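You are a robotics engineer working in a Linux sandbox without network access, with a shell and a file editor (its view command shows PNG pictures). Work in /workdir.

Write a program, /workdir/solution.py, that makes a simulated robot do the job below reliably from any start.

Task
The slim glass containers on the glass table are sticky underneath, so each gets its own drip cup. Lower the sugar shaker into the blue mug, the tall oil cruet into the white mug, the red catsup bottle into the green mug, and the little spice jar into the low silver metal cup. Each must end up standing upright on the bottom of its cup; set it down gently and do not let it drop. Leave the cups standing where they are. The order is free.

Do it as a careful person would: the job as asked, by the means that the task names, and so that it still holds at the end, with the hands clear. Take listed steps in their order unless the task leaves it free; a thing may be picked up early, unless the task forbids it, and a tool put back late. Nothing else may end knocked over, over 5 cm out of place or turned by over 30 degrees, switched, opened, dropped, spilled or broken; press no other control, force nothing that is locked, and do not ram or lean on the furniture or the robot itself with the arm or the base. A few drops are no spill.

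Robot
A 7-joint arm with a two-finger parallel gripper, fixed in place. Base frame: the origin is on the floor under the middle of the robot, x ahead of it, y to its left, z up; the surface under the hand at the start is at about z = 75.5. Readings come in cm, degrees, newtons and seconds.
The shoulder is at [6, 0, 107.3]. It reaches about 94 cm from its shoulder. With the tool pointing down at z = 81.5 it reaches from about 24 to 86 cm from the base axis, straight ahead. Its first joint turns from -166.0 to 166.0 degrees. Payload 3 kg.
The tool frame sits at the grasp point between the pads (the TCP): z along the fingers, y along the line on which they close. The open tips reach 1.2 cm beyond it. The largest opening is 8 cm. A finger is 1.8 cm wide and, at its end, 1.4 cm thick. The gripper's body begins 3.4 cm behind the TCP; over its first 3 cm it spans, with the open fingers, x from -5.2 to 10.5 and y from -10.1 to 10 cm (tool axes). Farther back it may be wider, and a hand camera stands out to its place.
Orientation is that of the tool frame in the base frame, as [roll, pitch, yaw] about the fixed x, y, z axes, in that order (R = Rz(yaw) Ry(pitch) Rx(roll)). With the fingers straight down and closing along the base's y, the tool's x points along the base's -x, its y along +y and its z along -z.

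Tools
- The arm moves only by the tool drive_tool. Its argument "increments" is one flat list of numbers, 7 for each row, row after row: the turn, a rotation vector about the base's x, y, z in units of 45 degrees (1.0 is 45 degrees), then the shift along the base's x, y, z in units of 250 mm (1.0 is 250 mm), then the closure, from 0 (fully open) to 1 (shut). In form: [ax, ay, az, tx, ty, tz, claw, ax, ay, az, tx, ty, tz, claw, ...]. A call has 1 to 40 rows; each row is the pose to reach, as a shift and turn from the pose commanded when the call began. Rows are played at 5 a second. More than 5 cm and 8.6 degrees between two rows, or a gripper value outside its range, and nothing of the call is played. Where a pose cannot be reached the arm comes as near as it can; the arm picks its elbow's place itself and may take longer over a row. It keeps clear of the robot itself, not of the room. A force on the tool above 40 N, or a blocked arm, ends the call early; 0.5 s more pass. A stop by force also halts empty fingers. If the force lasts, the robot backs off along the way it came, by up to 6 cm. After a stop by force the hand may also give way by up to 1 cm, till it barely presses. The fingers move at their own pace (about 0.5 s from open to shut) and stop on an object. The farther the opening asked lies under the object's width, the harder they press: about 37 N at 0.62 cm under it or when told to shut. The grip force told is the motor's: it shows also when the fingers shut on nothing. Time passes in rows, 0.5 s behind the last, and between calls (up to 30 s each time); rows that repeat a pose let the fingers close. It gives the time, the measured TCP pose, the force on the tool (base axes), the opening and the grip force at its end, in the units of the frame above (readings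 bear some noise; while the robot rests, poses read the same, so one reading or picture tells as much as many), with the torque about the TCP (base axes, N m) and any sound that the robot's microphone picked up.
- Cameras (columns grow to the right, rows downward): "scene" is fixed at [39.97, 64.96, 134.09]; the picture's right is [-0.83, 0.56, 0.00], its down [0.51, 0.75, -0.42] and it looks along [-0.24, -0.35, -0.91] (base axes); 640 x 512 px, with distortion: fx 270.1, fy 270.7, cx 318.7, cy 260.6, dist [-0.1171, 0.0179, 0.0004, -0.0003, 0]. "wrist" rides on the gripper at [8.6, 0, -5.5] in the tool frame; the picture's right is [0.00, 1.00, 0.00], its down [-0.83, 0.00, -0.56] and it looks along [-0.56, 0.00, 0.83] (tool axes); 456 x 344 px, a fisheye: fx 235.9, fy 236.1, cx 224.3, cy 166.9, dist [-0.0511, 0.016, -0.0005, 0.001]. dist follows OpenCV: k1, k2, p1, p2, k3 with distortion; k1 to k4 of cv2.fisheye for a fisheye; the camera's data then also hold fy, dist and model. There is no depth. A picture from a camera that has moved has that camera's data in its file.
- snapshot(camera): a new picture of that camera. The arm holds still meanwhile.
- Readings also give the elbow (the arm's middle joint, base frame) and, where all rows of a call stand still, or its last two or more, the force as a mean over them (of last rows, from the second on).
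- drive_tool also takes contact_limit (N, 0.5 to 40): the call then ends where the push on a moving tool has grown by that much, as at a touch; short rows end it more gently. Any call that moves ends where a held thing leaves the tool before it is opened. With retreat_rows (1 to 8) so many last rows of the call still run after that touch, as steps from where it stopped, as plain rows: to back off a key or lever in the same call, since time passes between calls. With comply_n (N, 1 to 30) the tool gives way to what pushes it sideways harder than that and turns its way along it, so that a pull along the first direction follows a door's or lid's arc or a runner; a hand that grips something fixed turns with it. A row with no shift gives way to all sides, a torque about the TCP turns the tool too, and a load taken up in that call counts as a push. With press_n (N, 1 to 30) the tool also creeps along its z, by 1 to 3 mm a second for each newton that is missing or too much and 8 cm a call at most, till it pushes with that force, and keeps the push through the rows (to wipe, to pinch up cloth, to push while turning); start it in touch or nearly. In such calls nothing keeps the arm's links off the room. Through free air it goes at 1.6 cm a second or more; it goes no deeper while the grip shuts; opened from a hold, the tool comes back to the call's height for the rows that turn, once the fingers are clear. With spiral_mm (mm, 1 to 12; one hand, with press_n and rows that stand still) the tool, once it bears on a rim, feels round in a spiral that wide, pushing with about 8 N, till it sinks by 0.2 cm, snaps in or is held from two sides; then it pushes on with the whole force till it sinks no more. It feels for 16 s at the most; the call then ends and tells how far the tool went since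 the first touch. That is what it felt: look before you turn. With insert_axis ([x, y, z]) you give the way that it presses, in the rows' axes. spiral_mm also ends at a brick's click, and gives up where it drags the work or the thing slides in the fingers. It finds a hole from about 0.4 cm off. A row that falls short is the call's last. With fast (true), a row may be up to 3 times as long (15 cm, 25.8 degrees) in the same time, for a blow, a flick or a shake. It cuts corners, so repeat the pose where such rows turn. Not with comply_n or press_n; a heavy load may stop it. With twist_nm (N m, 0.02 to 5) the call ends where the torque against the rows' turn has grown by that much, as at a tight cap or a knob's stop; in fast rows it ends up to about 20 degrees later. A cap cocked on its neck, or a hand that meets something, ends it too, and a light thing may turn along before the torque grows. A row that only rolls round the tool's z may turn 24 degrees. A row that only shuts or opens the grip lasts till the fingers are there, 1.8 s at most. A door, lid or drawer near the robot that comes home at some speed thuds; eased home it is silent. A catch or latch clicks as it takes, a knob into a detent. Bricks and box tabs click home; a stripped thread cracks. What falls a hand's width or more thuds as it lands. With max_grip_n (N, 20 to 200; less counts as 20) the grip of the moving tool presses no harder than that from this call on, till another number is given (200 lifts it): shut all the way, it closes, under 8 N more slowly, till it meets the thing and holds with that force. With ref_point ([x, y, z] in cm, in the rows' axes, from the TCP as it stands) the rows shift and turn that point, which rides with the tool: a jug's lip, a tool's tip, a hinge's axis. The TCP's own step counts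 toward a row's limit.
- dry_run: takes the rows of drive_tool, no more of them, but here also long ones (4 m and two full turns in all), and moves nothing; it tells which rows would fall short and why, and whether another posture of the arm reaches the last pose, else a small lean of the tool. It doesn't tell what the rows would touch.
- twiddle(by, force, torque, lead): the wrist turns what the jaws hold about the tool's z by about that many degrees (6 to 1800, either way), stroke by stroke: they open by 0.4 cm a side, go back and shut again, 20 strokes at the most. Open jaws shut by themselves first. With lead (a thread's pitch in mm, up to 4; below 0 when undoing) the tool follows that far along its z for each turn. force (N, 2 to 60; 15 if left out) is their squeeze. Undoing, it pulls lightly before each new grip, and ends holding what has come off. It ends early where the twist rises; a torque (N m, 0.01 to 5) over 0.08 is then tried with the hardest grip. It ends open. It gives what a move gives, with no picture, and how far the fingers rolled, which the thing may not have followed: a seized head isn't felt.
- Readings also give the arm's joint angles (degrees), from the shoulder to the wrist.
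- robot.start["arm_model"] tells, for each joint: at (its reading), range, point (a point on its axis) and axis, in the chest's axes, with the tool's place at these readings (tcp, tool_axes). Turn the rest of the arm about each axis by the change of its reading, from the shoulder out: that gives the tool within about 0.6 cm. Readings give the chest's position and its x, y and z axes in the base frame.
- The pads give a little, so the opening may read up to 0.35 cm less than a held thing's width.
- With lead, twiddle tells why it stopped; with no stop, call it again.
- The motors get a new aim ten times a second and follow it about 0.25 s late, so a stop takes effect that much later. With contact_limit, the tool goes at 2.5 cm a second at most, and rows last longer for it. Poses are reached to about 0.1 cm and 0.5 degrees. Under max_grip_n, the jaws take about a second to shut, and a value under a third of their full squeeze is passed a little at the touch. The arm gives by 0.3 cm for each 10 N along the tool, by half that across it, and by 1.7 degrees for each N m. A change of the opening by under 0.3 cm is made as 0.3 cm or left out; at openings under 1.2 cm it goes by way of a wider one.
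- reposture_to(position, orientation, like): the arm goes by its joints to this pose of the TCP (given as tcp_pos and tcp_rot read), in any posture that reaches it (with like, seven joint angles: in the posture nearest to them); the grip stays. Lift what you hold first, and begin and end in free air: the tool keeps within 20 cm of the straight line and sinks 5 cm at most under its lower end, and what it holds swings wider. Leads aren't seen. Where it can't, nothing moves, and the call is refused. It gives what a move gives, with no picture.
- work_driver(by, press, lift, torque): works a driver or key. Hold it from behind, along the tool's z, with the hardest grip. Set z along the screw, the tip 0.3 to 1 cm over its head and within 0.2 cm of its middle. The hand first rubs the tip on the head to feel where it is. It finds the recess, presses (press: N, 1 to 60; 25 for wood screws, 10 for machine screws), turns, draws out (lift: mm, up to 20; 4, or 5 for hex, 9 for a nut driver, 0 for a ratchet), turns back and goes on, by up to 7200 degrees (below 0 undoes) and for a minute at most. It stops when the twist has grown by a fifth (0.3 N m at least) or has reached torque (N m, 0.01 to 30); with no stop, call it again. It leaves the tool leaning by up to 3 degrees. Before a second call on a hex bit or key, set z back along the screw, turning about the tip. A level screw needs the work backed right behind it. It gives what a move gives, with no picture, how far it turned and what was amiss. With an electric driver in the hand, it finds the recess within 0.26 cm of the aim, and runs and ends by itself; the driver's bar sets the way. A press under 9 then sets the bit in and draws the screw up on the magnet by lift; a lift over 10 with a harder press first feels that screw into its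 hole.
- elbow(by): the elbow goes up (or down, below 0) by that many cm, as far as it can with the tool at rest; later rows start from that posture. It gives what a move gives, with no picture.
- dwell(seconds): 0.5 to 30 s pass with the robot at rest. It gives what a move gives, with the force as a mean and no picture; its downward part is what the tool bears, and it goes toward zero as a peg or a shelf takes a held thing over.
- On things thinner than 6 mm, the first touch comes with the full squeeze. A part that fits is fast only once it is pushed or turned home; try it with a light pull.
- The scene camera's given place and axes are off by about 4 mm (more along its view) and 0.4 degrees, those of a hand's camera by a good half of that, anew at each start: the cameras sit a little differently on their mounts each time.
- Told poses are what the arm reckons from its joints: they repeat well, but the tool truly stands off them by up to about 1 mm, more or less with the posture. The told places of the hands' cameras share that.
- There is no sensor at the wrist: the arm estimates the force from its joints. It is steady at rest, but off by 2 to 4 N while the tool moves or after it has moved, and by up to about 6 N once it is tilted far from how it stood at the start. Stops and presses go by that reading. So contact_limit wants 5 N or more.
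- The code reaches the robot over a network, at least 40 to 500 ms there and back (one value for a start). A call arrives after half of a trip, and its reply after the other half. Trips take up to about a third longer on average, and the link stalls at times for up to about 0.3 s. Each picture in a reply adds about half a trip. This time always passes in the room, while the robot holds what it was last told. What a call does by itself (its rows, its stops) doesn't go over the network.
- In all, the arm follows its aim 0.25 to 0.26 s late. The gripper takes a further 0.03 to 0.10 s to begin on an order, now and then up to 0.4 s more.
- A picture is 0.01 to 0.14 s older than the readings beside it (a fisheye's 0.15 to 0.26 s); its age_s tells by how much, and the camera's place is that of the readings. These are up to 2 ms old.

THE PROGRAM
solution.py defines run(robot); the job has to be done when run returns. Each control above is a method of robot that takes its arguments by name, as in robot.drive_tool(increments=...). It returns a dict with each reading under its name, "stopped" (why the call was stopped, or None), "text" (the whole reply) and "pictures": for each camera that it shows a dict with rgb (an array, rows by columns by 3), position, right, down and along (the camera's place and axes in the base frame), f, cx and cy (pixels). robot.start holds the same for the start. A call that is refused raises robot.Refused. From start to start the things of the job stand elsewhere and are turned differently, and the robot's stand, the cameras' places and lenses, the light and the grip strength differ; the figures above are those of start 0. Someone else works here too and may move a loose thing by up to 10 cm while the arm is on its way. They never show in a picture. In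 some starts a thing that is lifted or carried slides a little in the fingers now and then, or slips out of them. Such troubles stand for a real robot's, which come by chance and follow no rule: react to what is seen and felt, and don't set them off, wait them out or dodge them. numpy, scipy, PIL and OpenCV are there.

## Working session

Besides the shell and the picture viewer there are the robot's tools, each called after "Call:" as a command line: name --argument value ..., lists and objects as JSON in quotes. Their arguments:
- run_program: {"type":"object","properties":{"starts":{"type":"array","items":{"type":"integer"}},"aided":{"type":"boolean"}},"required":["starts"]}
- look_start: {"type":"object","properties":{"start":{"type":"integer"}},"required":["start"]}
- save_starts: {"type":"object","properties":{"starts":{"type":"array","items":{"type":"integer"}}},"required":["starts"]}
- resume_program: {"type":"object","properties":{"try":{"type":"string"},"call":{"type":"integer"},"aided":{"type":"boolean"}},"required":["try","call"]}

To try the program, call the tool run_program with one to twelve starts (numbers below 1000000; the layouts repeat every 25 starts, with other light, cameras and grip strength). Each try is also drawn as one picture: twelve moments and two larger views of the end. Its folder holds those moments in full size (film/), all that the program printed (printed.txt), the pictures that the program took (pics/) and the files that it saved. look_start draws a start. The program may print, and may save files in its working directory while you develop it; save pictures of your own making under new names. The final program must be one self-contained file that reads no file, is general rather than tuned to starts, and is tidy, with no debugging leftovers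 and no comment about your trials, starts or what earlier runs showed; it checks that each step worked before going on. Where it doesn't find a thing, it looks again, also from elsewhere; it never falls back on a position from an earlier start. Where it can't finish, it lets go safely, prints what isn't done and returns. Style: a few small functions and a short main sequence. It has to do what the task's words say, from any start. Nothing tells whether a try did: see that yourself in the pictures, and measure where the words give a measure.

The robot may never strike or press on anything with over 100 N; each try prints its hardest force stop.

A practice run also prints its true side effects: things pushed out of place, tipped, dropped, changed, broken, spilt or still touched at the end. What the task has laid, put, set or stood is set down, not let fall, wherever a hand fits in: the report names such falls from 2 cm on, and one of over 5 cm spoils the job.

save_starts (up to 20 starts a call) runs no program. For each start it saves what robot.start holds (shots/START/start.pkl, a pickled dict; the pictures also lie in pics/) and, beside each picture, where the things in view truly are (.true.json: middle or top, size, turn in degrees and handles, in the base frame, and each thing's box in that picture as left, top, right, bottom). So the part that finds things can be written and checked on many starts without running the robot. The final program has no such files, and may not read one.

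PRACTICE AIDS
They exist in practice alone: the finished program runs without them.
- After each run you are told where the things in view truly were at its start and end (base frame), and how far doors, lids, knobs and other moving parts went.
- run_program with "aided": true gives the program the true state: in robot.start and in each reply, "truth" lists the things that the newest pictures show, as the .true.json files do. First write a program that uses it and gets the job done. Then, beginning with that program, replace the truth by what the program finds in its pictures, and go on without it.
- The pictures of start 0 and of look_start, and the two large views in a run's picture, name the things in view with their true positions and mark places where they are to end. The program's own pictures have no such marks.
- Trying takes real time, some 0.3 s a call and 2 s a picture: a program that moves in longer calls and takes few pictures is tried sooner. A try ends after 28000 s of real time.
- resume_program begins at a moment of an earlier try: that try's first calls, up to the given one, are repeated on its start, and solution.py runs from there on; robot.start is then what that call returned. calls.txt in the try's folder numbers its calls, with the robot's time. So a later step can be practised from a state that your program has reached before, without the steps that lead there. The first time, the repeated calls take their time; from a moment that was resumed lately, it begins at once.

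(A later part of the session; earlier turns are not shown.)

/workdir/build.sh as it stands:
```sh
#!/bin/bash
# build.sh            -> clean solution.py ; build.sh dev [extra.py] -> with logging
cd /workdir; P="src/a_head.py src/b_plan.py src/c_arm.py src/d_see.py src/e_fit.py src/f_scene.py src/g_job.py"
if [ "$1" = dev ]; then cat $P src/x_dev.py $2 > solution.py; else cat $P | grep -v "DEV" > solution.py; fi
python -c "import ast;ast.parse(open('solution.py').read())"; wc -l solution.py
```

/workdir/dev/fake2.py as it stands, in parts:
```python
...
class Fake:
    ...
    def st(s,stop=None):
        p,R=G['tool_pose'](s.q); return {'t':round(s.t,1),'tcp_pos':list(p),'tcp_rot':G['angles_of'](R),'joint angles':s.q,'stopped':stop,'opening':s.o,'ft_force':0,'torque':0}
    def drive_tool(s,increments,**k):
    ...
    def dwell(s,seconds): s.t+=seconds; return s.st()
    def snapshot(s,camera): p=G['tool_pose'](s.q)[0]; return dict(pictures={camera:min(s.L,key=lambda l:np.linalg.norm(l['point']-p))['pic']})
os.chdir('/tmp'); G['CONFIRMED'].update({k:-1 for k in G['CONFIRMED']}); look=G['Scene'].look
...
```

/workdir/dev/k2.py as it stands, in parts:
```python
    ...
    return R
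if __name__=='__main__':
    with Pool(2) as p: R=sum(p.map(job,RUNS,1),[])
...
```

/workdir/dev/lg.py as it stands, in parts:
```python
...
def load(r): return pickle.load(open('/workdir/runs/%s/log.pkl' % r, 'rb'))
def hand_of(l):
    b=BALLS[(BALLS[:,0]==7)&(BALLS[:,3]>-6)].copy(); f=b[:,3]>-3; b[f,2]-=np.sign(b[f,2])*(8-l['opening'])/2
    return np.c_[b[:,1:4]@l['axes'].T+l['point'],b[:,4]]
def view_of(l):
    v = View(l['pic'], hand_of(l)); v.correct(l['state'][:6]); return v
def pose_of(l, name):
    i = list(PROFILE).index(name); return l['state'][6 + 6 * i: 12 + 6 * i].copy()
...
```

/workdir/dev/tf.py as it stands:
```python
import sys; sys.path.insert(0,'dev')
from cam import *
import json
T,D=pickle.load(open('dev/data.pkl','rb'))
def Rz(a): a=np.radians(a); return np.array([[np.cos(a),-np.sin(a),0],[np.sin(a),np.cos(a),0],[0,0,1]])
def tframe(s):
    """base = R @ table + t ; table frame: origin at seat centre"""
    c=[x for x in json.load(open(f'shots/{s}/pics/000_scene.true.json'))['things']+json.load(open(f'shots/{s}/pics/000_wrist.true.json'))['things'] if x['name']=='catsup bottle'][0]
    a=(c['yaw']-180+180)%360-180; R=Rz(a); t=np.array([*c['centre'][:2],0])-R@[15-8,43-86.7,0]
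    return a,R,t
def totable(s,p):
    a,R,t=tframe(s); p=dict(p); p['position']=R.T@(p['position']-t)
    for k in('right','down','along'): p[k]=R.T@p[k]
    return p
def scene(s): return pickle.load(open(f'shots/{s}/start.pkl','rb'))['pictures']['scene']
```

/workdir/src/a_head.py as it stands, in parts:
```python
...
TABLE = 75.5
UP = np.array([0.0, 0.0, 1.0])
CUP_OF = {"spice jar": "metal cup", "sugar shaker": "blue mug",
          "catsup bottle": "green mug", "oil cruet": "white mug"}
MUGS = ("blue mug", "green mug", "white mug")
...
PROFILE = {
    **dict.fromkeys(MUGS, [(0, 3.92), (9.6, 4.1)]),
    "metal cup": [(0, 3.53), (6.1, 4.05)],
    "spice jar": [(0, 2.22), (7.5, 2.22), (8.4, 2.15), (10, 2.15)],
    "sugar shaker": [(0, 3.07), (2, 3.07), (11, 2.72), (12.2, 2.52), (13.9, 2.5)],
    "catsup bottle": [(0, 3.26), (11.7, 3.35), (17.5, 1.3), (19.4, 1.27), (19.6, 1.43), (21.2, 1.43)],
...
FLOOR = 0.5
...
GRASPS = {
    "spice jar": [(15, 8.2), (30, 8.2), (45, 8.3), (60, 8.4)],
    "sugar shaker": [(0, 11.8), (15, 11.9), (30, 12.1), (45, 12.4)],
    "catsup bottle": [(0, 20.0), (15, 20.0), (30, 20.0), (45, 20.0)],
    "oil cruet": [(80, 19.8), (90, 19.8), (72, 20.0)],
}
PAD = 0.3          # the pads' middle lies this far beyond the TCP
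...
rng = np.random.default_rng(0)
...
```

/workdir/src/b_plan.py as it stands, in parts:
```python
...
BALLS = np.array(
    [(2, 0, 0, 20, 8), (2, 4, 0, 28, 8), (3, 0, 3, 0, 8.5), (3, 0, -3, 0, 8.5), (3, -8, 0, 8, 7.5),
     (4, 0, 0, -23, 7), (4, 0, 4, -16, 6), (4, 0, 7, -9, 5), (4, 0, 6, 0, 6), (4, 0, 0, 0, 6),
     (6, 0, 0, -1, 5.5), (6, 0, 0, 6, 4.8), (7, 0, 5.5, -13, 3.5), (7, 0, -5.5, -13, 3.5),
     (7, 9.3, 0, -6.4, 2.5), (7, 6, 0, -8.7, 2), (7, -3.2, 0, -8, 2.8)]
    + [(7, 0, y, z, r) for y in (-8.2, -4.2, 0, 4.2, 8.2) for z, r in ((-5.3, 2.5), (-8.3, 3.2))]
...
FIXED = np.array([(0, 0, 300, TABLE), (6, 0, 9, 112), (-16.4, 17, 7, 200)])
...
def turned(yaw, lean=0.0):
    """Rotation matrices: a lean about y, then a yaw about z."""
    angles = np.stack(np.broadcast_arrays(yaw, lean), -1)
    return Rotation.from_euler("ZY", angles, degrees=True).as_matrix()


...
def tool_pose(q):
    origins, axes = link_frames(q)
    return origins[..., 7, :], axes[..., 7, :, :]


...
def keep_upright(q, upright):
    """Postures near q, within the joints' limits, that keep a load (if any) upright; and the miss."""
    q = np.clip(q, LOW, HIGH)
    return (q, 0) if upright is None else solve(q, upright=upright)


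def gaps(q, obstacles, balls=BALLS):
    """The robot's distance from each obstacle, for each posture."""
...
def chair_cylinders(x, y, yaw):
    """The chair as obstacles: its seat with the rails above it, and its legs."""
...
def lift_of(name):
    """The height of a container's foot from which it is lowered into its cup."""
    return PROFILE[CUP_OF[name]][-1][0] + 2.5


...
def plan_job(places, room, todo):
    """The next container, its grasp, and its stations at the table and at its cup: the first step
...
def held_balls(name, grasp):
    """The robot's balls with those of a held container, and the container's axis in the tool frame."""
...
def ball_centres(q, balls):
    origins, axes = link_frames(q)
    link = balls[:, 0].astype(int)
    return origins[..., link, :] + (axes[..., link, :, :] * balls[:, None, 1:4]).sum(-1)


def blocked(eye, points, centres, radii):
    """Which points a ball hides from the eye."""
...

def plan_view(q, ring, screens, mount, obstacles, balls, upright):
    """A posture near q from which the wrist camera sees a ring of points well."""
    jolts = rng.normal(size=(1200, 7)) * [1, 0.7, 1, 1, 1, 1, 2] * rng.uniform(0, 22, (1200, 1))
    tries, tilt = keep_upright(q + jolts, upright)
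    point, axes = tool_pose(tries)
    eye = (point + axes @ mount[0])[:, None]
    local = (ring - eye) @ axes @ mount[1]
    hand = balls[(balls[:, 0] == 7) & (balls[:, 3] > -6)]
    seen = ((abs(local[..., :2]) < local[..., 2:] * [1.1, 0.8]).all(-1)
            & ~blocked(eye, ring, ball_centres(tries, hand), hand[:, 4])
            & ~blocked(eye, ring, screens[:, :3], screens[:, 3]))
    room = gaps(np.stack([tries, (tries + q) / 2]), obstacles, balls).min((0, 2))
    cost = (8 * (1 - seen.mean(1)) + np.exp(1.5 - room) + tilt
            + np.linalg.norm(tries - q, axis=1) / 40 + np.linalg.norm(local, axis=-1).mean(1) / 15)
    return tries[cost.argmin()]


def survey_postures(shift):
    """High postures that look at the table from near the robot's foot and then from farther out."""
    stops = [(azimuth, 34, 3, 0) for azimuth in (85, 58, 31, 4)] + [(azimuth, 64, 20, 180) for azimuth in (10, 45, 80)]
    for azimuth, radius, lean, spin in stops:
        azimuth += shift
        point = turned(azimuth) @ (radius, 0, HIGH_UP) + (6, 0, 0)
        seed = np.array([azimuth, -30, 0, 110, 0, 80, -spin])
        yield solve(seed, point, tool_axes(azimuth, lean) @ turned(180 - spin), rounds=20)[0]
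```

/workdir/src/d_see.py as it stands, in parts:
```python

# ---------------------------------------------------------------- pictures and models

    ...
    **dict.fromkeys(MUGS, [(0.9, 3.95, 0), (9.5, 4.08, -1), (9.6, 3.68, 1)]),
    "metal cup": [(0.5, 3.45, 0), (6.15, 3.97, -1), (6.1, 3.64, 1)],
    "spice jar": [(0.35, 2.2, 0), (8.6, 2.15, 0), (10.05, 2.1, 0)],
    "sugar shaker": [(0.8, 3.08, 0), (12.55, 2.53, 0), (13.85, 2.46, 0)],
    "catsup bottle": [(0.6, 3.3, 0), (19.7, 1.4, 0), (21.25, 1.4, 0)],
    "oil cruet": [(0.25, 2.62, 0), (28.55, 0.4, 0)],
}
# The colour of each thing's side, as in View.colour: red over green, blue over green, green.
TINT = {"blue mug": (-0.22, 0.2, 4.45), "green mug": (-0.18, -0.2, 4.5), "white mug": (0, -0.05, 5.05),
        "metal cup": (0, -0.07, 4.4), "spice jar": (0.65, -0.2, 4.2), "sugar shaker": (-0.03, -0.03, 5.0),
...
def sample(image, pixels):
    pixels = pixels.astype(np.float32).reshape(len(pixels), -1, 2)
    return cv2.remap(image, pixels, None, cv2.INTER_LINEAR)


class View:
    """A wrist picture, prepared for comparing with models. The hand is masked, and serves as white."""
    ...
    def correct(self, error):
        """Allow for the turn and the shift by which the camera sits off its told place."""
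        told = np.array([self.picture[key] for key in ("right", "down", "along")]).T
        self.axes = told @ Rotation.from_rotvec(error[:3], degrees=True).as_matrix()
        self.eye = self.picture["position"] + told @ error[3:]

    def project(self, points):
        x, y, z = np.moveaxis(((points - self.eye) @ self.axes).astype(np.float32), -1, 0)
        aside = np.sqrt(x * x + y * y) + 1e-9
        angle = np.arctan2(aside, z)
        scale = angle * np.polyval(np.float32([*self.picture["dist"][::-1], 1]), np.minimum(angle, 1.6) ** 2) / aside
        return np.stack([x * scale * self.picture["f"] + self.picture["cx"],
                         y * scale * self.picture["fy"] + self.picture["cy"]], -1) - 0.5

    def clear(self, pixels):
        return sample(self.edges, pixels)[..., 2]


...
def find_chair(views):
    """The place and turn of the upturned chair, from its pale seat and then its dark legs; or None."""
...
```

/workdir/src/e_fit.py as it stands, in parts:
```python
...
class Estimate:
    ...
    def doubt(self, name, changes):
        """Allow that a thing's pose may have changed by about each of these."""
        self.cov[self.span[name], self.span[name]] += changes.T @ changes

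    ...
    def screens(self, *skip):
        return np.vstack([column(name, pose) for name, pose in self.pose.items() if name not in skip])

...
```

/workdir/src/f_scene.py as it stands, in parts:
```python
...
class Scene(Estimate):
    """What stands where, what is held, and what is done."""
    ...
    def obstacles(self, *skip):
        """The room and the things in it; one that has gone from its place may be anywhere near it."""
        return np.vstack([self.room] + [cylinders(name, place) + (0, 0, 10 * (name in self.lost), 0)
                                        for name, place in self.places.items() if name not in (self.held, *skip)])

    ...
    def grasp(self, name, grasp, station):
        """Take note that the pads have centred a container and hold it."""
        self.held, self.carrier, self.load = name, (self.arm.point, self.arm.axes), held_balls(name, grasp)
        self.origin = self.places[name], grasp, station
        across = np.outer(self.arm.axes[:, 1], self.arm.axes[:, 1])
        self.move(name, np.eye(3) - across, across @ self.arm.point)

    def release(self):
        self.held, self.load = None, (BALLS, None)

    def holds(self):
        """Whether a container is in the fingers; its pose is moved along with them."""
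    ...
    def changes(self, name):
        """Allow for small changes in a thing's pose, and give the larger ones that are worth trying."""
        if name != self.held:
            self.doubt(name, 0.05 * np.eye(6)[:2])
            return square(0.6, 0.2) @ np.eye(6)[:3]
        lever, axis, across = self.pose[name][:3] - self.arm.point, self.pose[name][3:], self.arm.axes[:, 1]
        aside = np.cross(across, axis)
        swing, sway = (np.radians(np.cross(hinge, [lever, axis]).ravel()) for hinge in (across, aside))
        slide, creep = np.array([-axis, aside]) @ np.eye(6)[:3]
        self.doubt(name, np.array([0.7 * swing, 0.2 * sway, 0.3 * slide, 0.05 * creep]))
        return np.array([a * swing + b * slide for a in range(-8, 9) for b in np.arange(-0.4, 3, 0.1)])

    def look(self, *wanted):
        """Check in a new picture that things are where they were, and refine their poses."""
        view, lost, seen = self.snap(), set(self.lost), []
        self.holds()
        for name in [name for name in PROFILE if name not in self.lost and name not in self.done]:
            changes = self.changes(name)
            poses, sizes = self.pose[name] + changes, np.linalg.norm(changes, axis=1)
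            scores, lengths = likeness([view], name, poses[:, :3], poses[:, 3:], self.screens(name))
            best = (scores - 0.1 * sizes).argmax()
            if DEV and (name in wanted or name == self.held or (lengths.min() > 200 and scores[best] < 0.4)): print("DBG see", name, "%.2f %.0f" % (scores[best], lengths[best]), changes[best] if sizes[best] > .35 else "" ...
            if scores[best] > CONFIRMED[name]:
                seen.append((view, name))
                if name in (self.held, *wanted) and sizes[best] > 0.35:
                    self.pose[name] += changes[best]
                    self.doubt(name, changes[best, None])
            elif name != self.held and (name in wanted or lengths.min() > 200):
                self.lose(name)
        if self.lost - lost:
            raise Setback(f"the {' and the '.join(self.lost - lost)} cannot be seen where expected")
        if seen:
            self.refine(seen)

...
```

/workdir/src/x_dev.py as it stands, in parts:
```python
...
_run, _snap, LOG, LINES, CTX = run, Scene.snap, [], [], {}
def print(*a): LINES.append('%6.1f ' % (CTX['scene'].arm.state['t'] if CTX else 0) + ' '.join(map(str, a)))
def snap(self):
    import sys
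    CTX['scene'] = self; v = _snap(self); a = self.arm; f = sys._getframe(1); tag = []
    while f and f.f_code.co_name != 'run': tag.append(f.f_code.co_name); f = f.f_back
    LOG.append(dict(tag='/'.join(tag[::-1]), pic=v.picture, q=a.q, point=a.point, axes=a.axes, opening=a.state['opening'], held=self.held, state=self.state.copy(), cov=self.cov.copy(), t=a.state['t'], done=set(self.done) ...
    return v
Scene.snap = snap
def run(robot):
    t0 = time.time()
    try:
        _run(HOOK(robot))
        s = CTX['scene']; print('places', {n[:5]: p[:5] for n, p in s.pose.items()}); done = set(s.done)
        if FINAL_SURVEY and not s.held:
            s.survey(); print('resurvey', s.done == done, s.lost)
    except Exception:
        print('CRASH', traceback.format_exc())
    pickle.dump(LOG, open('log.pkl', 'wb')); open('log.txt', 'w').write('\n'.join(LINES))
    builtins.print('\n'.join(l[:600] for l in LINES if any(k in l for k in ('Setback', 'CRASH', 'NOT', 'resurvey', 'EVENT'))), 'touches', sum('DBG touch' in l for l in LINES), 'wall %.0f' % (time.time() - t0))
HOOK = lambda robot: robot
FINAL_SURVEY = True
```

```bash
cd /workdir; cat > dev/t2.py <<'EOF'
exec(open('/workdir/dev/lg.py').read())
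items = []
for r in ('018_start51', '018_start52', '018_start53'):
    L = load(r); n = 'oil cruet'
    i = [k for k, l in enumerate(L) if l['held'] == n][0]
    l = L[i]; prev = L[i - 1]
    P = pose_of(l, n); ax = prev['axes']
    foot0 = P[:3] - lift_of(n) * UP
    lean, h = GRASPS[n][0]
    tcp0 = foot0 + h * UP - PAD * ax[:, 2]
    turn = l['axes'] @ ax.T
    items += [(view_of(prev), np.r_[foot0, UP]), (view_of(L[i - 2]), np.r_[foot0, UP]), (view_of(l), np.r_[l['point'] + turn @ (foot0 - tcp0), turn @ UP])]
def ring_score(v, pose, h, r):
    d = v.eye - pose[:3]; a = np.arctan2(d[1], d[0]) + np.radians(np.arange(-60, 61, 4))
    p = pose[:3] + h * pose[3:] + r * np.c_[np.cos(a), np.sin(a), 0 * a]
    u = v.project(p); t = np.gradient(u, axis=0); nrm = t[:, ::-1] * [1, -1] / np.linalg.norm(t, axis=1)[:, None]
    return np.linalg.norm(sample(v.tone, (u + .7 * nrm)[None]) - sample(v.tone, (u - .7 * nrm)[None]), axis=-1).mean()
hs = np.arange(21, 23.5, .05)
for v, pose in items:
    print([(r, round(hs[np.argmax([ring_score(v, pose, h, r) for h in hs])], 2)) for r in (1.4, 1.45, 1.5, 1.55)])
EOF
python dev/t2.py
```

```text
[(1.4, np.float64(21.85)), (1.45, np.float64(21.9)), (1.5, np.float64(22.0)), (1.55, np.float64(22.05))]
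[(1.4, np.float64(21.9)), (1.45, np.float64(21.95)), (1.5, np.float64(22.0)), (1.55, np.float64(22.05))]
[(1.4, np.float64(22.05)), (1.45, np.float64(22.2)), (1.5, np.float64(22.35)), (1.55, np.float64(22.5))]
[(1.4, np.float64(22.05)), (1.45, np.float64(22.1)), (1.5, np.float64(22.15)), (1.55, np.float64(22.25))]
[(1.4, np.float64(21.95)), (1.45, np.float64(22.0)), (1.5, np.float64(22.05)), (1.55, np.float64(22.1))]
[(1.4, np.float64(21.85)), (1.45, np.float64(22.0)), (1.5, np.float64(22.1)), (1.55, np.float64(22.25))]
[(1.4, np.float64(22.1)), (1.45, np.float64(22.15)), (1.5, np.float64(22.2)), (1.55, np.float64(22.3))]
[(1.4, np.float64(21.85)), (1.45, np.float64(21.9)), (1.5, np.float64(21.9)), (1.55, np.float64(21.95))]
[(1.4, np.float64(21.9)), (1.45, np.float64(22.05)), (1.5, np.float64(22.2)), (1.55, np.float64(22.35))]
```

```bash
cd /workdir; sed -i 's/"oil cruet": \[(0.25, 2.62, 0), (28.55, 0.4, 0)\]/"oil cruet": [(0.25, 2.62, 0), (22.05, 1.48, 1), (28.55, 0.4, 0)]/' src/d_see.py; grep -n "22.05" src/d_see.py
cat > dev/rp.py <<'EOF'
exec(open('/workdir/dev/lg.py').read())
class FA:
    def __init__(s, l): s.set(l); s.state['pictures'] = {'wrist': l['pic']}
    def set(s, l): s.point, s.axes, s.state = l['point'], l['axes'], {'opening': l['opening']}
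def replay(r, hook=None, only=None, say=print):
    L = load(r); arm = FA(L[0]); sc = Scene(arm); out = []
    for i, l in enumerate(L):
        if 'survey' in l['tag']: continue
        if 'survey' in L[i - 1]['tag']:
            sc.state[:] = l['state']; sc.cov = l['cov'].copy(); sc.lost = set(l['lost']); sc.done = set(l['done']); sc.release()
        nxt = next((k['held'] for k in L[i:] if k['held']), None)
        if l['held'] and not sc.held:
            n = l['held']; prev = L[i - 1]
            if 'grip' in l: arm.point, arm.axes = l['grip']
            else: arm.point, arm.axes = prev['point'] + 5 * prev['axes'][:, 2], prev['axes']
            sc.grasp(n, 0, None)
        wanted = ()
        if 'take' in l['tag']: wanted = (nxt,) if nxt else ()
        if sc.held and not l['held']:
            n = sc.held; sc.release(); sc.doubt(n, np.diag([0.1, 0.1, 0.2, 0.02, 0.02, 0]))
            if 'inspect' in l['tag']: wanted = (CUP_OF[n], n)
        elif 'inspect' in l['tag'] and sc.held: wanted = (CUP_OF[sc.held],)
        arm.set(l); sc.holds()
        def snap():
            v = View(l['pic'], hand_of(l)); v.correct(sc.state[:6]); return v
        sc.snap = snap; who = sc.held or (wanted[-1] if wanted else None)
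        if who is None: continue
        if hook: hook(sc, l, i)
        before = sc.pose[who].copy()
        try: sc.look(*wanted)
        except Setback as e: say('  ', e); sc.lost = set()
        if len(wanted) == 2: sc.done.add(who)
        if only is None or only in who: say('%5.0f %-14s %-22s' % (l['t'], who, l['tag'][-22:]), (sc.pose[who] - before)[:5], sc.pose[who][:5])
        out.append((l, who, before, sc.pose[who].copy(), sc.pose[CUP_OF[who]].copy()))
    return out
if __name__ == '__main__':
    for r in sys.argv[2:]: print(r); replay(r, only=sys.argv[1])
EOF
python dev/rp.py oil 018_start51 018_start52 018_start53
```

```text
12:    "oil cruet": [(0.25, 2.62, 0), (22.05, 1.48, 1), (28.55, 0.4, 0)],
018_start51
  203 oil cruet      take/look              [ 0.11 -0.04  0.    0.    0.  ] [28.08 31.71 75.5   0.    0.  ]
  206 oil cruet      take/look              [-0.   -0.03  0.    0.    0.  ] [28.07 31.68 75.5   0.    0.  ]
  226 oil cruet      deliver/inspect/look   [-0.05  0.02 -0.04  0.    0.  ] [76.39 10.36 82.07  0.01  0.  ]
  234 oil cruet      deliver/look           [-0.09 -0.32  0.17  0.    0.02] [64.54 36.73 87.67  0.01  0.02]
  247 oil cruet      genexpr>/set_down/look [-0.07 -0.35  0.04  0.    0.02] [64.59 36.89 76.29  0.    0.02]
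  253 oil cruet      deliver/inspect/look   [ 0.05  0.03 -0.17  0.01  0.  ] [64.64 36.92 76.12  0.01  0.03]
018_start52
   66 oil cruet      take/look              [-0.02 -0.01  0.    0.    0.  ] [60.87  4.62 75.5   0.    0.  ]
   70 oil cruet      take/look              [-0.01 -0.    0.    0.    0.  ] [60.86  4.62 75.5   0.    0.  ]
   91 oil cruet      deliver/inspect/look   [-0.04  0.01  0.07  0.   -0.  ] [88.96 -3.81 86.04  0.    0.  ]
  101 oil cruet      deliver/look           [-0.01  0.02 -0.    0.   -0.  ] [81.92 24.21 87.69  0.01  0.  ]
  114 oil cruet      genexpr>/set_down/look [ 0.04  0.16 -0.   -0.   -0.01] [82.01 24.44 76.12  0.   -0.01]
  120 oil cruet      deliver/inspect/look   [ 0.03 -0.02  0.02 -0.    0.  ] [82.05 24.42 76.14  0.   -0.01]
018_start53
  101 oil cruet      take/look              [-0.01  0.04  0.    0.    0.  ] [37.05 46.   75.5   0.    0.  ]
  103 oil cruet      take/look              [0.01 0.07 0.   0.   0.  ] [37.06 46.07 75.5   0.    0.  ]
   the white mug cannot be seen where expected
  116 oil cruet      deliver/inspect/look   [ 0.    0.35  0.1  -0.   -0.02] [47.54 48.99 98.55  0.   -0.01]
  117 oil cruet      put_back/look          [-0.    0.05  0.01  0.   -0.  ] [47.54 49.03 98.55  0.   -0.01]
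  122 oil cruet      put_back/look          [ 0.02 -0.39  0.1  -0.    0.02] [37.02 45.96 87.84 -0.    0.  ]
  135 oil cruet      put_back/set_down/look [-0.01 -0.1  -0.    0.    0.  ] [37.09 46.38 75.73  0.01 -0.01]
  208 oil cruet      take/look              [-0.03  0.04  0.    0.    0.  ] [37.05 46.57 75.5   0.    0.  ]
  211 oil cruet      take/look              [0.04 0.02 0.   0.   0.  ] [37.09 46.59 75.5   0.    0.  ]
  235 oil cruet      deliver/inspect/look   [ 0.18  0.36  0.22 -0.01 -0.02] [54.09 37.17 86.62 -0.01 -0.02]
  249 oil cruet      deliver/look           [ 0.03  0.08  0.01 -0.   -0.01] [35.73 57.99 87.83 -0.   -0.03]
  261 oil cruet      genexpr>/set_down/look [-0.   -0.14 -0.02 -0.    0.01] [35.67 57.64 76.39 -0.   -0.01]
  268 oil cruet      deliver/inspect/look   [-0.01 -0.67 -0.17  0.    0.  ] [35.67 56.97 76.21 -0.   -0.  ]
```

```bash
cd /workdir; grep -n -i "chair" src/x_aided.py src/x_places.py dev/*.py | cut -c1-260 | head -20; python - <<'EOF'
import sys; sys.path.insert(0,'dev')
from tf import *
print(T[3]); print(tframe(3)[0], tframe(3)[2])
EOF
python - <<'EOF'
exec(open('/workdir/dev/lg.py').read())
L=load('018_start53'); print(find_chair([view_of(l) for l in L[:7]]))
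EOF
```

```text
src/x_aided.py:10:        self.room = np.vstack([FIXED, chair_cylinders(o[0], o[1], a)])
dev/c2.py:8:def find_chair(views,rad=1.0):
dev/c2.py:34:    p,sc,rough,m=find_chair(V,1.6); a,R,t=tframe(sn(d)%25); t=t+R@[0,.8,0]
dev/p1.py:8:    return {NM[k]:np.array(v) for k,v in T[s].items() if k in NM}, np.vstack([FIXED,chair_cylinders(t[0],t[1],a)])
dev/t3.py:4:# chair pose from orthophotos
{'shaker': array([45.8, 40.5]), 'blue': array([57.3, 44. ]), 'blue_yaw': 5.0, 'jar': array([14.4, 61.8]), 'tin': array([56.9, 60.8]), 'cruet': array([37., 46.]), 'white': array([35.6, 57.4]), 'white_yaw': 87.0, 'catsup': array([20., 48.]), 'green': array([26., 65.]), 'green_yaw': 180.0}
0.0 [13.  91.7  0. ]
[13.5 92.5  0. ]
```

```bash
cd /workdir; python - <<'EOF'
import re
s=open('src/b_plan.py').read()
old=s[s.index('def plan_view'):s.index('def survey_postures')]
new='''def plan_view(q, ring, screens, mount, obstacles, balls, upright):
    """A posture near q from which the wrist camera sees a ring of points well."""
    hand, elite = balls[(balls[:, 0] == 7) & (balls[:, 3] > -6)], q[None]
    for count, spread in ((1500, 30), (400, 15), (400, 8)):
        jolts = rng.normal(size=(count, 7)) * [1, 0.7, 1, 1, 1, 1, 2] * rng.uniform(0, spread, (count, 1))
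        tries, tilt = keep_upright(np.vstack([elite, elite[rng.integers(len(elite), size=count)] + jolts]), upright)
        point, axes = tool_pose(tries)
        eye = (point + axes @ mount[0])[:, None]
        local = (ring - eye) @ axes @ mount[1]
        seen = ((abs(local[..., :2]) < local[..., 2:] * [1.1, 0.8]).all(-1)
                & ~blocked(eye, ring, ball_centres(tries, hand), hand[:, 4])
                & ~blocked(eye, ring, screens[:, :3], screens[:, 3])).mean(1)
        room = gaps(np.stack([tries, (tries + q) / 2]), obstacles, balls).min((0, 2))
        cost = (8 * (1 - seen) + 20 * (seen < 0.4) + np.exp(1.5 - room) + tilt
                + np.linalg.norm(tries - q, axis=1) / 40 + np.linalg.norm(local, axis=-1).mean(1) / 15)
        elite = tries[cost.argsort()[:8]]
    if DEV: print("DBG view seen %.2f room %.1f far %.0f dist %.0f" % tuple(x[cost.argmin()] for x in (seen, room, np.linalg.norm(tries - q, axis=1), np.linalg.norm(local, axis=-1).mean(1))))
    return elite[0]


'''
open('src/b_plan.py','w').write(s.replace(old,new))
EOF
cat > dev/pv.py <<'EOF'
exec(open('/workdir/dev/lg.py').read())
sys.path.insert(0, 'dev'); from tf import T, tframe
import time, builtins
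NM=dict(shaker='sugar shaker',jar='spice jar',cruet='oil cruet',catsup='catsup bottle',tin='metal cup',blue='blue mug',white='white mug',green='green mug')
DEV = True; OUT = []
def print(*a): OUT.append(' '.join(map(str, a)))
l = load('018_start51')[0]
class A: point, axes, state = l['point'], l['axes'], {'pictures': {'wrist': l['pic']}}
for s in map(int, sys.argv[1:]):
    sc = Scene(A); a, R, t = tframe(s); t = t + R @ [0.3, .8, 0]
    sc.room = np.vstack([FIXED, chair_cylinders(t[0], t[1], a)]); sc.lost = set()
    for k, n in NM.items(): sc.put(n, (*T[s][k], TABLE))
    todo = list(CUP_OF); OUT.clear(); res = []
    try:
        while todo:
            name, grasp, pick, put = plan_job(sc.places, sc.obstacles(*PROFILE), todo); cup = CUP_OF[name]
            sc.held = name; h, r = PROFILE[cup][-1]
            ring = sc.pose[cup][:3] + turned(np.arange(0, 360, 30)) @ (r + 0.7, 0, h); t0 = time.time()
            q = plan_view(put[-1], ring, sc.screens(cup, name), sc.mount, sc.obstacles(), *held_balls(name, grasp)); dt = time.time() - t0
            res.append(name[:3] + ' ' + '/'.join(OUT[-1].split()[3::2]))
            sc.held = None; sc.put(name, sc.pose[cup][:3] + FLOOR * UP); todo.remove(name)
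            q = plan_view(put[0], ring, sc.screens(cup, name), sc.mount, sc.obstacles(), BALLS, None)
            res[-1] += ' (' + '/'.join(OUT[-1].split()[3:6:2]) + ')'
    except Setback as e: res.append(str(e))
    builtins.print(s, [x for o in OUT if 'plan' in o for x in [eval(o[9:])[0]]], *res, '%.1fs' % dt, flush=True)
EOF
export OMP_NUM_THREADS=1; (python dev/pv.py $(seq 0 12) > /tmp/a.txt &  python dev/pv.py $(seq 13 24) > /tmp/b.txt; wait); cat /tmp/a.txt /tmp/b.txt | tr -d "'"
```

```text
0 [(spi, 30, 0.8), (cat, 0, 3.4), (oil, 80, 1.9), (sug, 0, 3.9)] spi 1.00/1.8/6/24 (1.00/1.9) cat 1.00/3.6/12/35 (1.00/3.4) oil 1.00/2.0/18/37 (1.00/2.6) sug 1.00/3.3/8/25 (1.00/4.6) 0.2s
1 [(sug, 30, 4.0), (spi, 45, 1.5), (oil, 80, 3.7), (cat, 0, 4.0)] sug 1.00/3.0/11/28 (1.00/4.5) spi 1.00/2.7/9/25 (1.00/2.1) oil 1.00/3.3/18/40 (1.00/4.0) cat 1.00/2.5/11/33 (1.00/5.0) 0.2s
2 [(oil, 80, 3.2), (sug, 15, 3.6), (cat, 0, 4.0), (spi, 15, 1.8)] oil 1.00/2.0/23/45 (1.00/4.9) sug 1.00/3.1/9/28 (1.00/4.1) cat 1.00/3.4/19/34 (1.00/4.5) spi 1.00/1.9/5/20 (1.00/2.0) 0.2s
3 [(cat, 45, 4.0), (oil, 80, 3.8), (spi, 30, 2.2), (sug, 0, 3.9)] cat 1.00/3.2/11/38 (1.00/4.3) oil 0.92/7.3/33/47 (1.00/4.9) spi 1.00/3.0/16/25 (1.00/3.9) sug 1.00/3.7/10/26 (1.00/4.3) 0.2s
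4 [(cat, 0, 2.6), (sug, 0, 3.3), (spi, 15, 0.1), (oil, 80, 4.0)] cat 1.00/3.5/10/35 (1.00/4.2) sug 1.00/3.7/14/26 (1.00/3.7) spi 1.00/2.0/6/21 (1.00/2.1) oil 1.00/2.9/27/43 (1.00/4.8) 0.2s
5 [(cat, 0, 4.0), (sug, 0, 3.1), (spi, 30, 1.3), (oil, 80, 3.9)] cat 1.00/4.3/15/35 (1.00/4.6) sug 1.00/3.6/8/26 (1.00/3.6) spi 1.00/1.9/5/21 (1.00/2.0) oil 1.00/3.2/36/46 (1.00/4.3) 0.2s
6 [(sug, 0, 4.0), (oil, 80, 4.0), (spi, 30, 1.9), (cat, 0, 3.9)] sug 1.00/4.0/10/27 (1.00/3.6) oil 1.00/3.8/27/45 (1.00/4.0) spi 1.00/2.5/7/23 (1.00/2.2) cat 1.00/2.6/25/33 (1.00/4.3) 0.2s
7 [(sug, 0, 3.5), (cat, 45, 2.9), (oil, 80, 4.0), (spi, 30, 1.8)] sug 1.00/3.5/13/26 (1.00/5.1) cat 1.00/3.1/9/38 (1.00/4.1) oil 1.00/4.2/26/40 (1.00/4.8) spi 1.00/1.9/6/21 (1.00/1.9) 0.2s
8 [(cat, 30, 3.3), (oil, 80, 4.0), (sug, 0, 4.0), (spi, 15, 2.1)] cat 1.00/3.4/10/37 (1.00/4.2) oil 1.00/3.9/26/40 (1.00/4.9) sug 1.00/2.7/11/24 (1.00/4.2) spi 1.00/2.5/6/22 (1.00/2.1) 0.2s
9 [(cat, 45, 4.0), (spi, 60, 1.9), (sug, 30, 2.4), (oil, 80, 4.0)] cat 1.00/2.9/10/38 (1.00/4.3) spi 1.00/2.0/9/25 (1.00/2.0) sug 1.00/3.2/8/29 (1.00/3.5) oil 1.00/3.6/31/38 (1.00/5.0) 0.3s
10 [(sug, 30, 3.8), (oil, 80, 3.3), (cat, 0, 4.0), (spi, 30, 1.9)] sug 1.00/3.1/8/29 (1.00/4.9) oil 1.00/3.2/21/44 (1.00/4.5) cat 1.00/2.7/8/33 (1.00/3.5) spi 1.00/2.4/8/22 (1.00/2.2) 0.2s
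11 [(sug, 0, 4.0), (cat, 30, 3.2), (oil, 80, 4.0), (spi, 30, 1.9)] sug 1.00/4.1/9/27 (1.00/4.4) cat 1.00/3.3/9/38 (1.00/4.3) oil 1.00/3.5/18/41 (1.00/4.7) spi 1.00/2.5/12/23 (1.00/2.8) 0.1s
12 [(oil, 80, 4.0), (sug, 30, 4.0), (spi, 60, 1.9), (cat, 0, 3.1)] oil 1.00/2.9/19/44 (1.00/3.9) sug 1.00/3.1/11/29 (1.00/4.1) spi 1.00/1.8/62/24 (1.00/2.0) cat 1.00/3.9/38/37 (1.00/3.2) 0.2s
13 [(cat, 0, 4.0), (spi, 15, 1.5), (sug, 0, 3.1), (oil, 80, 4.0)] cat 1.00/2.9/11/33 (1.00/4.1) spi 1.00/3.6/11/27 (1.00/3.4) sug 1.00/2.6/7/24 (1.00/4.3) oil 1.00/3.4/25/40 (1.00/5.3) 0.1s
14 [(cat, 45, 4.0), (sug, 15, 2.6), (spi, 30, -0.1), (oil, 80, 4.0)] cat 1.00/3.1/11/38 (1.00/5.0) sug 1.00/3.5/9/29 (1.00/4.0) spi 1.00/1.9/16/24 (1.00/2.1) oil 1.00/3.2/30/40 (1.00/4.4) 0.1s
15 [(sug, 0, 4.0), (cat, 0, 4.0), (spi, 30, 1.9), (oil, 80, 3.7)] sug 1.00/3.1/14/26 (1.00/4.2) cat 1.00/3.6/13/35 (1.00/4.0) spi 1.00/1.9/26/23 (1.00/1.8) oil 1.00/3.3/20/40 (1.00/4.5) 0.2s
16 [(cat, 0, 4.0), (spi, 30, 1.8), (oil, 72, 3.4), (sug, 0, 3.4)] cat 1.00/3.1/9/33 (1.00/3.9) spi 1.00/2.1/7/21 (1.00/2.3) oil 1.00/3.6/24/44 (1.00/3.9) sug 1.00/4.0/9/27 (1.00/4.3) 0.2s
17 [(cat, 0, 4.0), (spi, 60, 1.1), (sug, 30, 2.0), (oil, 80, 4.0)] cat 1.00/2.6/8/32 (1.00/4.1) spi 1.00/2.4/9/28 (1.00/2.5) sug 1.00/2.7/11/30 (1.00/2.9) oil 1.00/3.6/19/40 (1.00/4.0) 0.2s
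18 [(oil, 80, 4.0), (sug, 0, 4.0), (cat, 45, 3.8), (spi, 30, 2.0)] oil 1.00/3.9/30/40 (1.00/4.6) sug 1.00/3.8/13/27 (1.00/4.1) cat 1.00/3.2/9/38 (1.00/3.8) spi 1.00/2.4/6/24 (1.00/2.1) 0.2s
19 [(cat, 0, 4.0), (sug, 0, 4.0), (spi, 15, 2.3), (oil, 80, 4.0)] cat 1.00/3.6/13/35 (1.00/4.4) sug 1.00/3.6/27/27 (1.00/3.7) spi 1.00/2.6/7/23 (1.00/2.6) oil 1.00/3.2/22/39 (1.00/3.9) 0.2s
20 [(sug, 45, 2.4), (oil, 80, 4.0), (spi, 30, 0.3), (cat, 0, 3.8)] sug 1.00/2.4/9/30 (1.00/2.5) oil 1.00/3.5/19/40 (1.00/4.5) spi 1.00/1.9/45/25 (1.00/1.9) cat 1.00/4.2/14/35 (1.00/3.5) 0.2s
21 [(oil, 80, 3.7), (sug, 0, 4.0), (cat, 15, 4.0), (spi, 15, 1.8)] oil 1.00/3.4/28/42 (1.00/4.5) sug 1.00/2.9/10/25 (1.00/4.3) cat 1.00/3.3/12/39 (1.00/4.5) spi 1.00/1.9/5/21 (1.00/1.8) 0.2s
22 [(sug, 0, 3.1), (cat, 45, 4.0), (spi, 45, 1.8), (oil, 80, 4.0)] sug 1.00/3.7/10/26 (1.00/3.8) cat 1.00/3.2/12/38 (1.00/4.5) spi 1.00/1.9/6/23 (1.00/2.0) oil 1.00/3.4/31/38 (1.00/6.4) 0.2s
23 [(sug, 0, 4.0), (oil, 80, 4.0), (spi, 15, 1.2), (cat, 0, 3.3)] sug 1.00/3.8/10/26 (1.00/4.9) oil 1.00/3.6/21/40 (1.00/5.9) spi 1.00/2.1/6/22 (1.00/1.8) cat 1.00/3.9/17/42 (1.00/3.7) 0.3s
24 [(oil, 80, 4.0), (sug, 15, 4.0), (spi, 30, 1.8), (cat, 0, 4.0)] oil 1.00/3.2/20/39 (1.00/4.4) sug 1.00/2.8/11/26 (1.00/5.0) spi 1.00/2.4/40/26 (1.00/2.3) cat 1.00/2.9/13/35 (1.00/4.5) 0.2s
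```

```bash
cd /workdir; cat > dev/lay.py <<'EOF'
import sys; sys.path.insert(0,'dev')
from tf import *
import itertools
K=['shaker','jar','cruet','catsup','tin','blue','white','green']
P=[]
for s in range(25):
    a,R,t=tframe(s); p={k:(R.T@(np.r_[T[s][k],0]-t))[:2] for k in K}; P.append(p)
    d=sorted((np.linalg.norm(p[i]-p[j]),i,j) for i,j in itertools.combinations(K,2))
    print(s,'%.0f'%a,t[:2].round(0),' '.join('%s(%.0f,%.0f)'%(k[:3],*p[k]) for k in K),'%.1f %s-%s'%d[0])
EOF
python dev/lay.py
```

```text
0 0 [18. 92.] sha(38,-62) jar(-4,-42) cru(20,-46) cat(7,-44) tin(28,-18) blu(40,-48) whi(42,-21) gre(27,-30) 10.8 jar-catsup
1 -45 [53. 77.] sha(38,-59) jar(-7,-35) cru(14,-49) cat(7,-44) tin(31,1) blu(45,-42) whi(36,-20) gre(16,-31) 9.4 cruet-catsup
2 0 [38. 57.] sha(40,-61) jar(2,-33) cru(23,-52) cat(7,-44) tin(29,-1) blu(38,-46) whi(44,-32) gre(23,-36) 12.3 jar-catsup
3 0 [13. 92.] sha(33,-51) jar(1,-30) cru(24,-46) cat(7,-44) tin(44,-31) blu(44,-48) whi(23,-34) gre(13,-27) 10.4 shaker-cruet
4 -45 [53. 91.] sha(23,-61) jar(-4,-38) cru(10,-53) cat(7,-44) tin(28,-17) blu(41,-39) whi(26,-27) gre(10,-30) 9.4 cruet-catsup
5 0 [13. 97.] sha(36,-53) jar(-6,-34) cru(16,-53) cat(7,-44) tin(29,-20) blu(39,-42) whi(26,-38) gre(8,-33) 10.5 catsup-green
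6 -45 [39. 98.] sha(35,-47) jar(-3,-28) cru(16,-52) cat(7,-44) tin(31,-8) blu(46,-28) whi(21,-40) gre(29,-24) 12.4 cruet-catsup
7 -90 [97. 62.] sha(44,-57) jar(-3,-42) cru(28,-29) cat(7,-44) tin(43,-7) blu(45,-32) whi(22,-40) gre(13,-27) 10.0 jar-catsup
8 -45 [53. 77.] sha(40,-47) jar(-6,-36) cru(27,-51) cat(7,-44) tin(34,-3) blu(35,-32) whi(20,-38) gre(13,-27) 13.3 white-green
9 0 [13. 92.] sha(28,-52) jar(1,-32) cru(39,-53) cat(7,-44) tin(33,-11) blu(45,-31) whi(25,-41) gre(13,-27) 10.7 shaker-cruet
10 0 [ 8. 87.] sha(19,-53) jar(-4,-40) cru(8,-53) cat(7,-44) tin(32,-15) blu(40,-38) whi(26,-38) gre(11,-32) 9.1 cruet-catsup
11 -90 [92. 67.] sha(27,-60) jar(-2,-47) cru(44,-52) cat(7,-44) tin(46,-4) blu(46,-24) whi(27,-39) gre(13,-27) 9.4 jar-catsup
12 -90 [97. 52.] sha(39,-63) jar(-9,-33) cru(16,-51) cat(7,-44) tin(44,-1) blu(42,-46) whi(20,-34) gre(29,-20) 11.9 cruet-catsup
13 0 [13. 87.] sha(25,-59) jar(-0,-45) cru(21,-49) cat(7,-44) tin(31,-26) blu(41,-36) whi(29,-38) gre(9,-30) 7.4 jar-catsup
14 0 [18. 92.] sha(16,-56) jar(0,-28) cru(19,-44) cat(7,-44) tin(36,-19) blu(45,-38) whi(26,-34) gre(13,-27) 12.1 shaker-cruet
15 -45 [53. 77.] sha(41,-42) jar(-5,-43) cru(14,-52) cat(7,-44) tin(37,-2) blu(27,-46) whi(30,-32) gre(8,-33) 11.1 catsup-green
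16 0 [13. 87.] sha(30,-59) jar(-1,-47) cru(27,-50) cat(7,-44) tin(35,-16) blu(41,-36) whi(21,-32) gre(10,-32) 8.8 jar-catsup
17 0 [13. 97.] sha(46,-56) jar(-6,-31) cru(18,-48) cat(7,-44) tin(30,-19) blu(47,-31) whi(26,-39) gre(10,-33) 11.2 catsup-green
18 -45 [60. 84.] sha(39,-59) jar(-7,-29) cru(19,-50) cat(7,-44) tin(37,-11) blu(39,-45) whi(22,-37) gre(13,-27) 13.1 cruet-catsup
19 -45 [53. 84.] sha(46,-59) jar(-8,-29) cru(17,-48) cat(7,-44) tin(42,-10) blu(26,-29) whi(37,-30) gre(11,-34) 10.6 catsup-green
20 0 [ 8. 97.] sha(35,-60) jar(-2,-39) cru(11,-53) cat(7,-44) tin(36,-18) blu(48,-24) whi(42,-46) gre(29,-32) 9.8 jar-catsup
21 -90 [92. 67.] sha(46,-45) jar(-1,-42) cru(16,-41) cat(7,-44) tin(46,-8) blu(44,-24) whi(33,-44) gre(30,-23) 8.4 jar-catsup
22 0 [13. 92.] sha(31,-61) jar(0,-32) cru(43,-53) cat(7,-44) tin(32,-16) blu(40,-37) whi(25,-42) gre(13,-27) 13.4 jar-catsup
23 -45 [46. 91.] sha(35,-53) jar(-1,-33) cru(21,-54) cat(7,-44) tin(30,-9) blu(44,-26) whi(22,-39) gre(32,-19) 11.0 tin-green
24 -45 [39. 98.] sha(27,-62) jar(-12,-29) cru(20,-47) cat(7,-44) tin(37,-7) blu(38,-47) whi(46,-28) gre(31,-27) 13.5 cruet-catsup
```

```bash
cd /workdir; python - <<'EOF'
s=open('src/f_scene.py').read()
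s=s.replace("np.array([0.7 * swing, 0.2 * sway,","np.array([0.4 * swing, 0.2 * sway,")
s=s.replace("best = (scores - 0.1 * sizes).argmax()","best = (scores - 0.1 * sizes - 0.1 * (name == self.held) * (sizes > 0.35)).argmax()")
open('src/f_scene.py','w').write(s)
s=open('src/x_dev.py').read()
s=s.replace("done=set(self.done), lost=set(self.lost)))","done=set(self.done), lost=set(self.lost), grip=CTX.get('grip'), truth=CTX.get('truth')))")
s=s.replace("Scene.snap = snap","""Scene.snap = snap
_grasp = Scene.grasp
def grasp(self, *a): CTX['grip'] = self.arm.point, self.arm.axes; print('DBG grip', a[0], self.arm.state['opening'], self.arm.state['finger_force']); _grasp(self, *a)
Scene.grasp = grasp
class Proxy:
    def __init__(s, r): s.r, s.start, s.Refused = r, r.start, r.Refused
    def __getattr__(s, k):
        def call(**a):
            out = getattr(s.r, k)(**a)
            if k == 'snapshot' and 'scene' in CTX: CTX['truth'] = out.get('truth')
            if out.get('stopped') and 'contact_limit' not in a: print('EVENT stopped', k, out['stopped'])
            if out.get('sound') or 'thud' in out['text']: print('EVENT sound', out['text'][-200:])
            return out
        return call""")
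s=s.replace("_run(HOOK(robot))","_run(HOOK(Proxy(robot)))").replace("if CTX else 0","if 'scene' in CTX else 0")
open('src/x_dev.py','w').write(s)
EOF
python dev/rp.py oil 018_start51 018_start52 018_start53; ./build.sh dev; sed -i "s/'torque':0}/'torque':0,'text':'','finger_force':0}/; s/return dict(pictures=/return dict(text='',pictures=/" dev/fake2.py; python dev/fake2.py 4
cat > dev/syn.py <<'EOF'
exec(open('/workdir/dev/lg.py').read())
sys.path.insert(0, 'dev'); from tf import T, tframe
import time, builtins
NM=dict(shaker='sugar shaker',jar='spice jar',cruet='oil cruet',catsup='catsup bottle',tin='metal cup',blue='blue mug',white='white mug',green='green mug')
DEV = True; OUT = []
def print(*a): OUT.append(' '.join(map(str, a)))
F = [tframe(s) for s in range(25)]
P = [{k: (F[s][1].T @ (np.r_[T[s][k], 0] - F[s][2]))[:2] for k in NM} for s in range(25)]
def layout(seed):
    g = np.random.default_rng(seed)
    while True:
        a, R, t = F[g.integers(25)]
        p = {k: P[g.integers(25)][k] + (k != 'catsup') * g.uniform(-2, 2, 2) for k in NM}
        rad = lambda k: PROFILE[NM[k]][0][1] + 1.2 * (NM[k] in MUGS)
        if min(np.linalg.norm(p[i] - p[j]) - rad(i) - rad(j) for i, j in itertools.combinations(NM, 2)) < 1.8: continue
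        pl = {NM[k]: (R @ np.r_[v, 0] + t)[:2] for k, v in p.items()}
        d = [np.hypot(v[0] - 6, v[1]) for v in pl.values()]
        if max(d) > MAXR or min(d) < 30: continue
        t = t + R @ [0.3, .8, 0]
        return pl, np.vstack([FIXED, chair_cylinders(t[0], t[1], a)]), p
def real(s):
    a, R, t = F[s]; t = t + R @ [0.3, .8, 0]
    return {NM[k]: np.array(T[s][k]) for k in NM}, np.vstack([FIXED, chair_cylinders(t[0], t[1], a)]), P[s]
MAXR = max(np.hypot(T[s][k][0] - 6, T[s][k][1]) for s in range(25) for k in NM)
if __name__ == '__main__':
  builtins.print(MAXR)
  for s in range(int(sys.argv[1]), int(sys.argv[2])):
    pl, room, p = layout(s); OUT.clear()
    try: plan_job(pl, room, list(CUP_OF))
    except Setback: pass
    builtins.print(s, OUT[-1][9:], p['tin'].round(0), 'reach %.0f' % np.hypot(pl['metal cup'][0] - 6, pl['metal cup'][1]), flush=True)
EOF
OMP_NUM_THREADS=1 nohup python dev/syn.py 0 150 > /tmp/syn.txt 2>&1 &
```

```text
018_start51
  203 oil cruet      take/look              [ 0.11 -0.04  0.    0.    0.  ] [28.08 31.71 75.5   0.    0.  ]
  206 oil cruet      take/look              [-0.01 -0.03  0.    0.    0.  ] [28.07 31.68 75.5   0.    0.  ]
  226 oil cruet      deliver/inspect/look   [-0.02  0.06 -0.03  0.    0.  ] [76.41 10.4  82.07  0.    0.  ]
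  234 oil cruet      deliver/look           [-0.03  0.02  0.06  0.    0.  ] [64.61 37.13 87.57  0.    0.  ]
  247 oil cruet      genexpr>/set_down/look [-0.04  0.01 -0.02  0.    0.  ] [64.69 37.65 76.13 -0.   -0.01]
  253 oil cruet      deliver/inspect/look   [ 0.05 -0.03 -0.03  0.01  0.01] [64.74 37.62 76.11  0.01 -0.  ]
018_start52
   66 oil cruet      take/look              [-0.02 -0.01  0.    0.    0.  ] [60.87  4.62 75.5   0.    0.  ]
   70 oil cruet      take/look              [-0.01 -0.    0.    0.    0.  ] [60.86  4.62 75.5   0.    0.  ]
   91 oil cruet      deliver/inspect/look   [-0.02  0.03  0.07  0.   -0.  ] [88.98 -3.8  86.04  0.    0.  ]
  101 oil cruet      deliver/look           [-0.02  0.01 -0.    0.   -0.  ] [81.93 24.22 87.69  0.01  0.  ]
  114 oil cruet      genexpr>/set_down/look [-0.05  0.05 -0.01  0.   -0.  ] [81.93 24.34 76.11  0.01 -0.  ]
  120 oil cruet      deliver/inspect/look   [ 0.01 -0.02  0.02 -0.    0.  ] [81.94 24.32 76.14  0.   -0.  ]
018_start53
  101 oil cruet      take/look              [-0.    0.04  0.    0.    0.  ] [37.05 46.   75.5   0.    0.  ]
  103 oil cruet      take/look              [0.   0.07 0.   0.   0.  ] [37.06 46.07 75.5   0.    0.  ]
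   the white mug cannot be seen where expected
  116 oil cruet      deliver/inspect/look   [ 0.  0.  0. -0. -0.] [47.54 48.64 98.45  0.    0.01]
  117 oil cruet      put_back/look          [-0.01  0.05  0.08  0.   -0.  ] [47.53 48.69 98.52  0.    0.01]
  122 oil cruet      put_back/look          [ 0.    0.04  0.02 -0.   -0.  ] [36.99 46.04 87.74 -0.    0.  ]
  135 oil cruet      put_back/set_down/look [-0.    0.02 -0.03  0.   -0.  ] [37.06 46.58 75.61  0.01 -0.02]
  208 oil cruet      take/look              [-0.03  0.04  0.    0.    0.  ] [37.05 46.57 75.5   0.    0.  ]
  211 oil cruet      take/look              [0.04 0.02 0.   0.   0.  ] [37.09 46.59 75.5   0.    0.  ]
  235 oil cruet      deliver/inspect/look   [ 0.02 -0.05  0.06 -0.    0.  ] [53.92 36.76 86.45 -0.   -0.  ]
  249 oil cruet      deliver/look           [ 0.04 -0.01 -0.02 -0.    0.  ] [35.76 57.46 87.64 -0.   -0.  ]
  261 oil cruet      genexpr>/set_down/look [-0.   -0.    0.01  0.   -0.  ] [35.7  57.25 76.23 -0.01  0.01]
  268 oil cruet      deliver/inspect/look   [-0.02 -0.61 -0.08  0.    0.  ] [35.68 56.64 76.15 -0.    0.01]
947 solution.py
 touches 4 wall 35
4 t 195 [('cat', 0, 2.7), ('spi', 30, 0.0), ('oil', 80, 3.9), ('sug', 0, 3.4)]  incup ['0.08', '0.11', '0.14', '0.15']
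```

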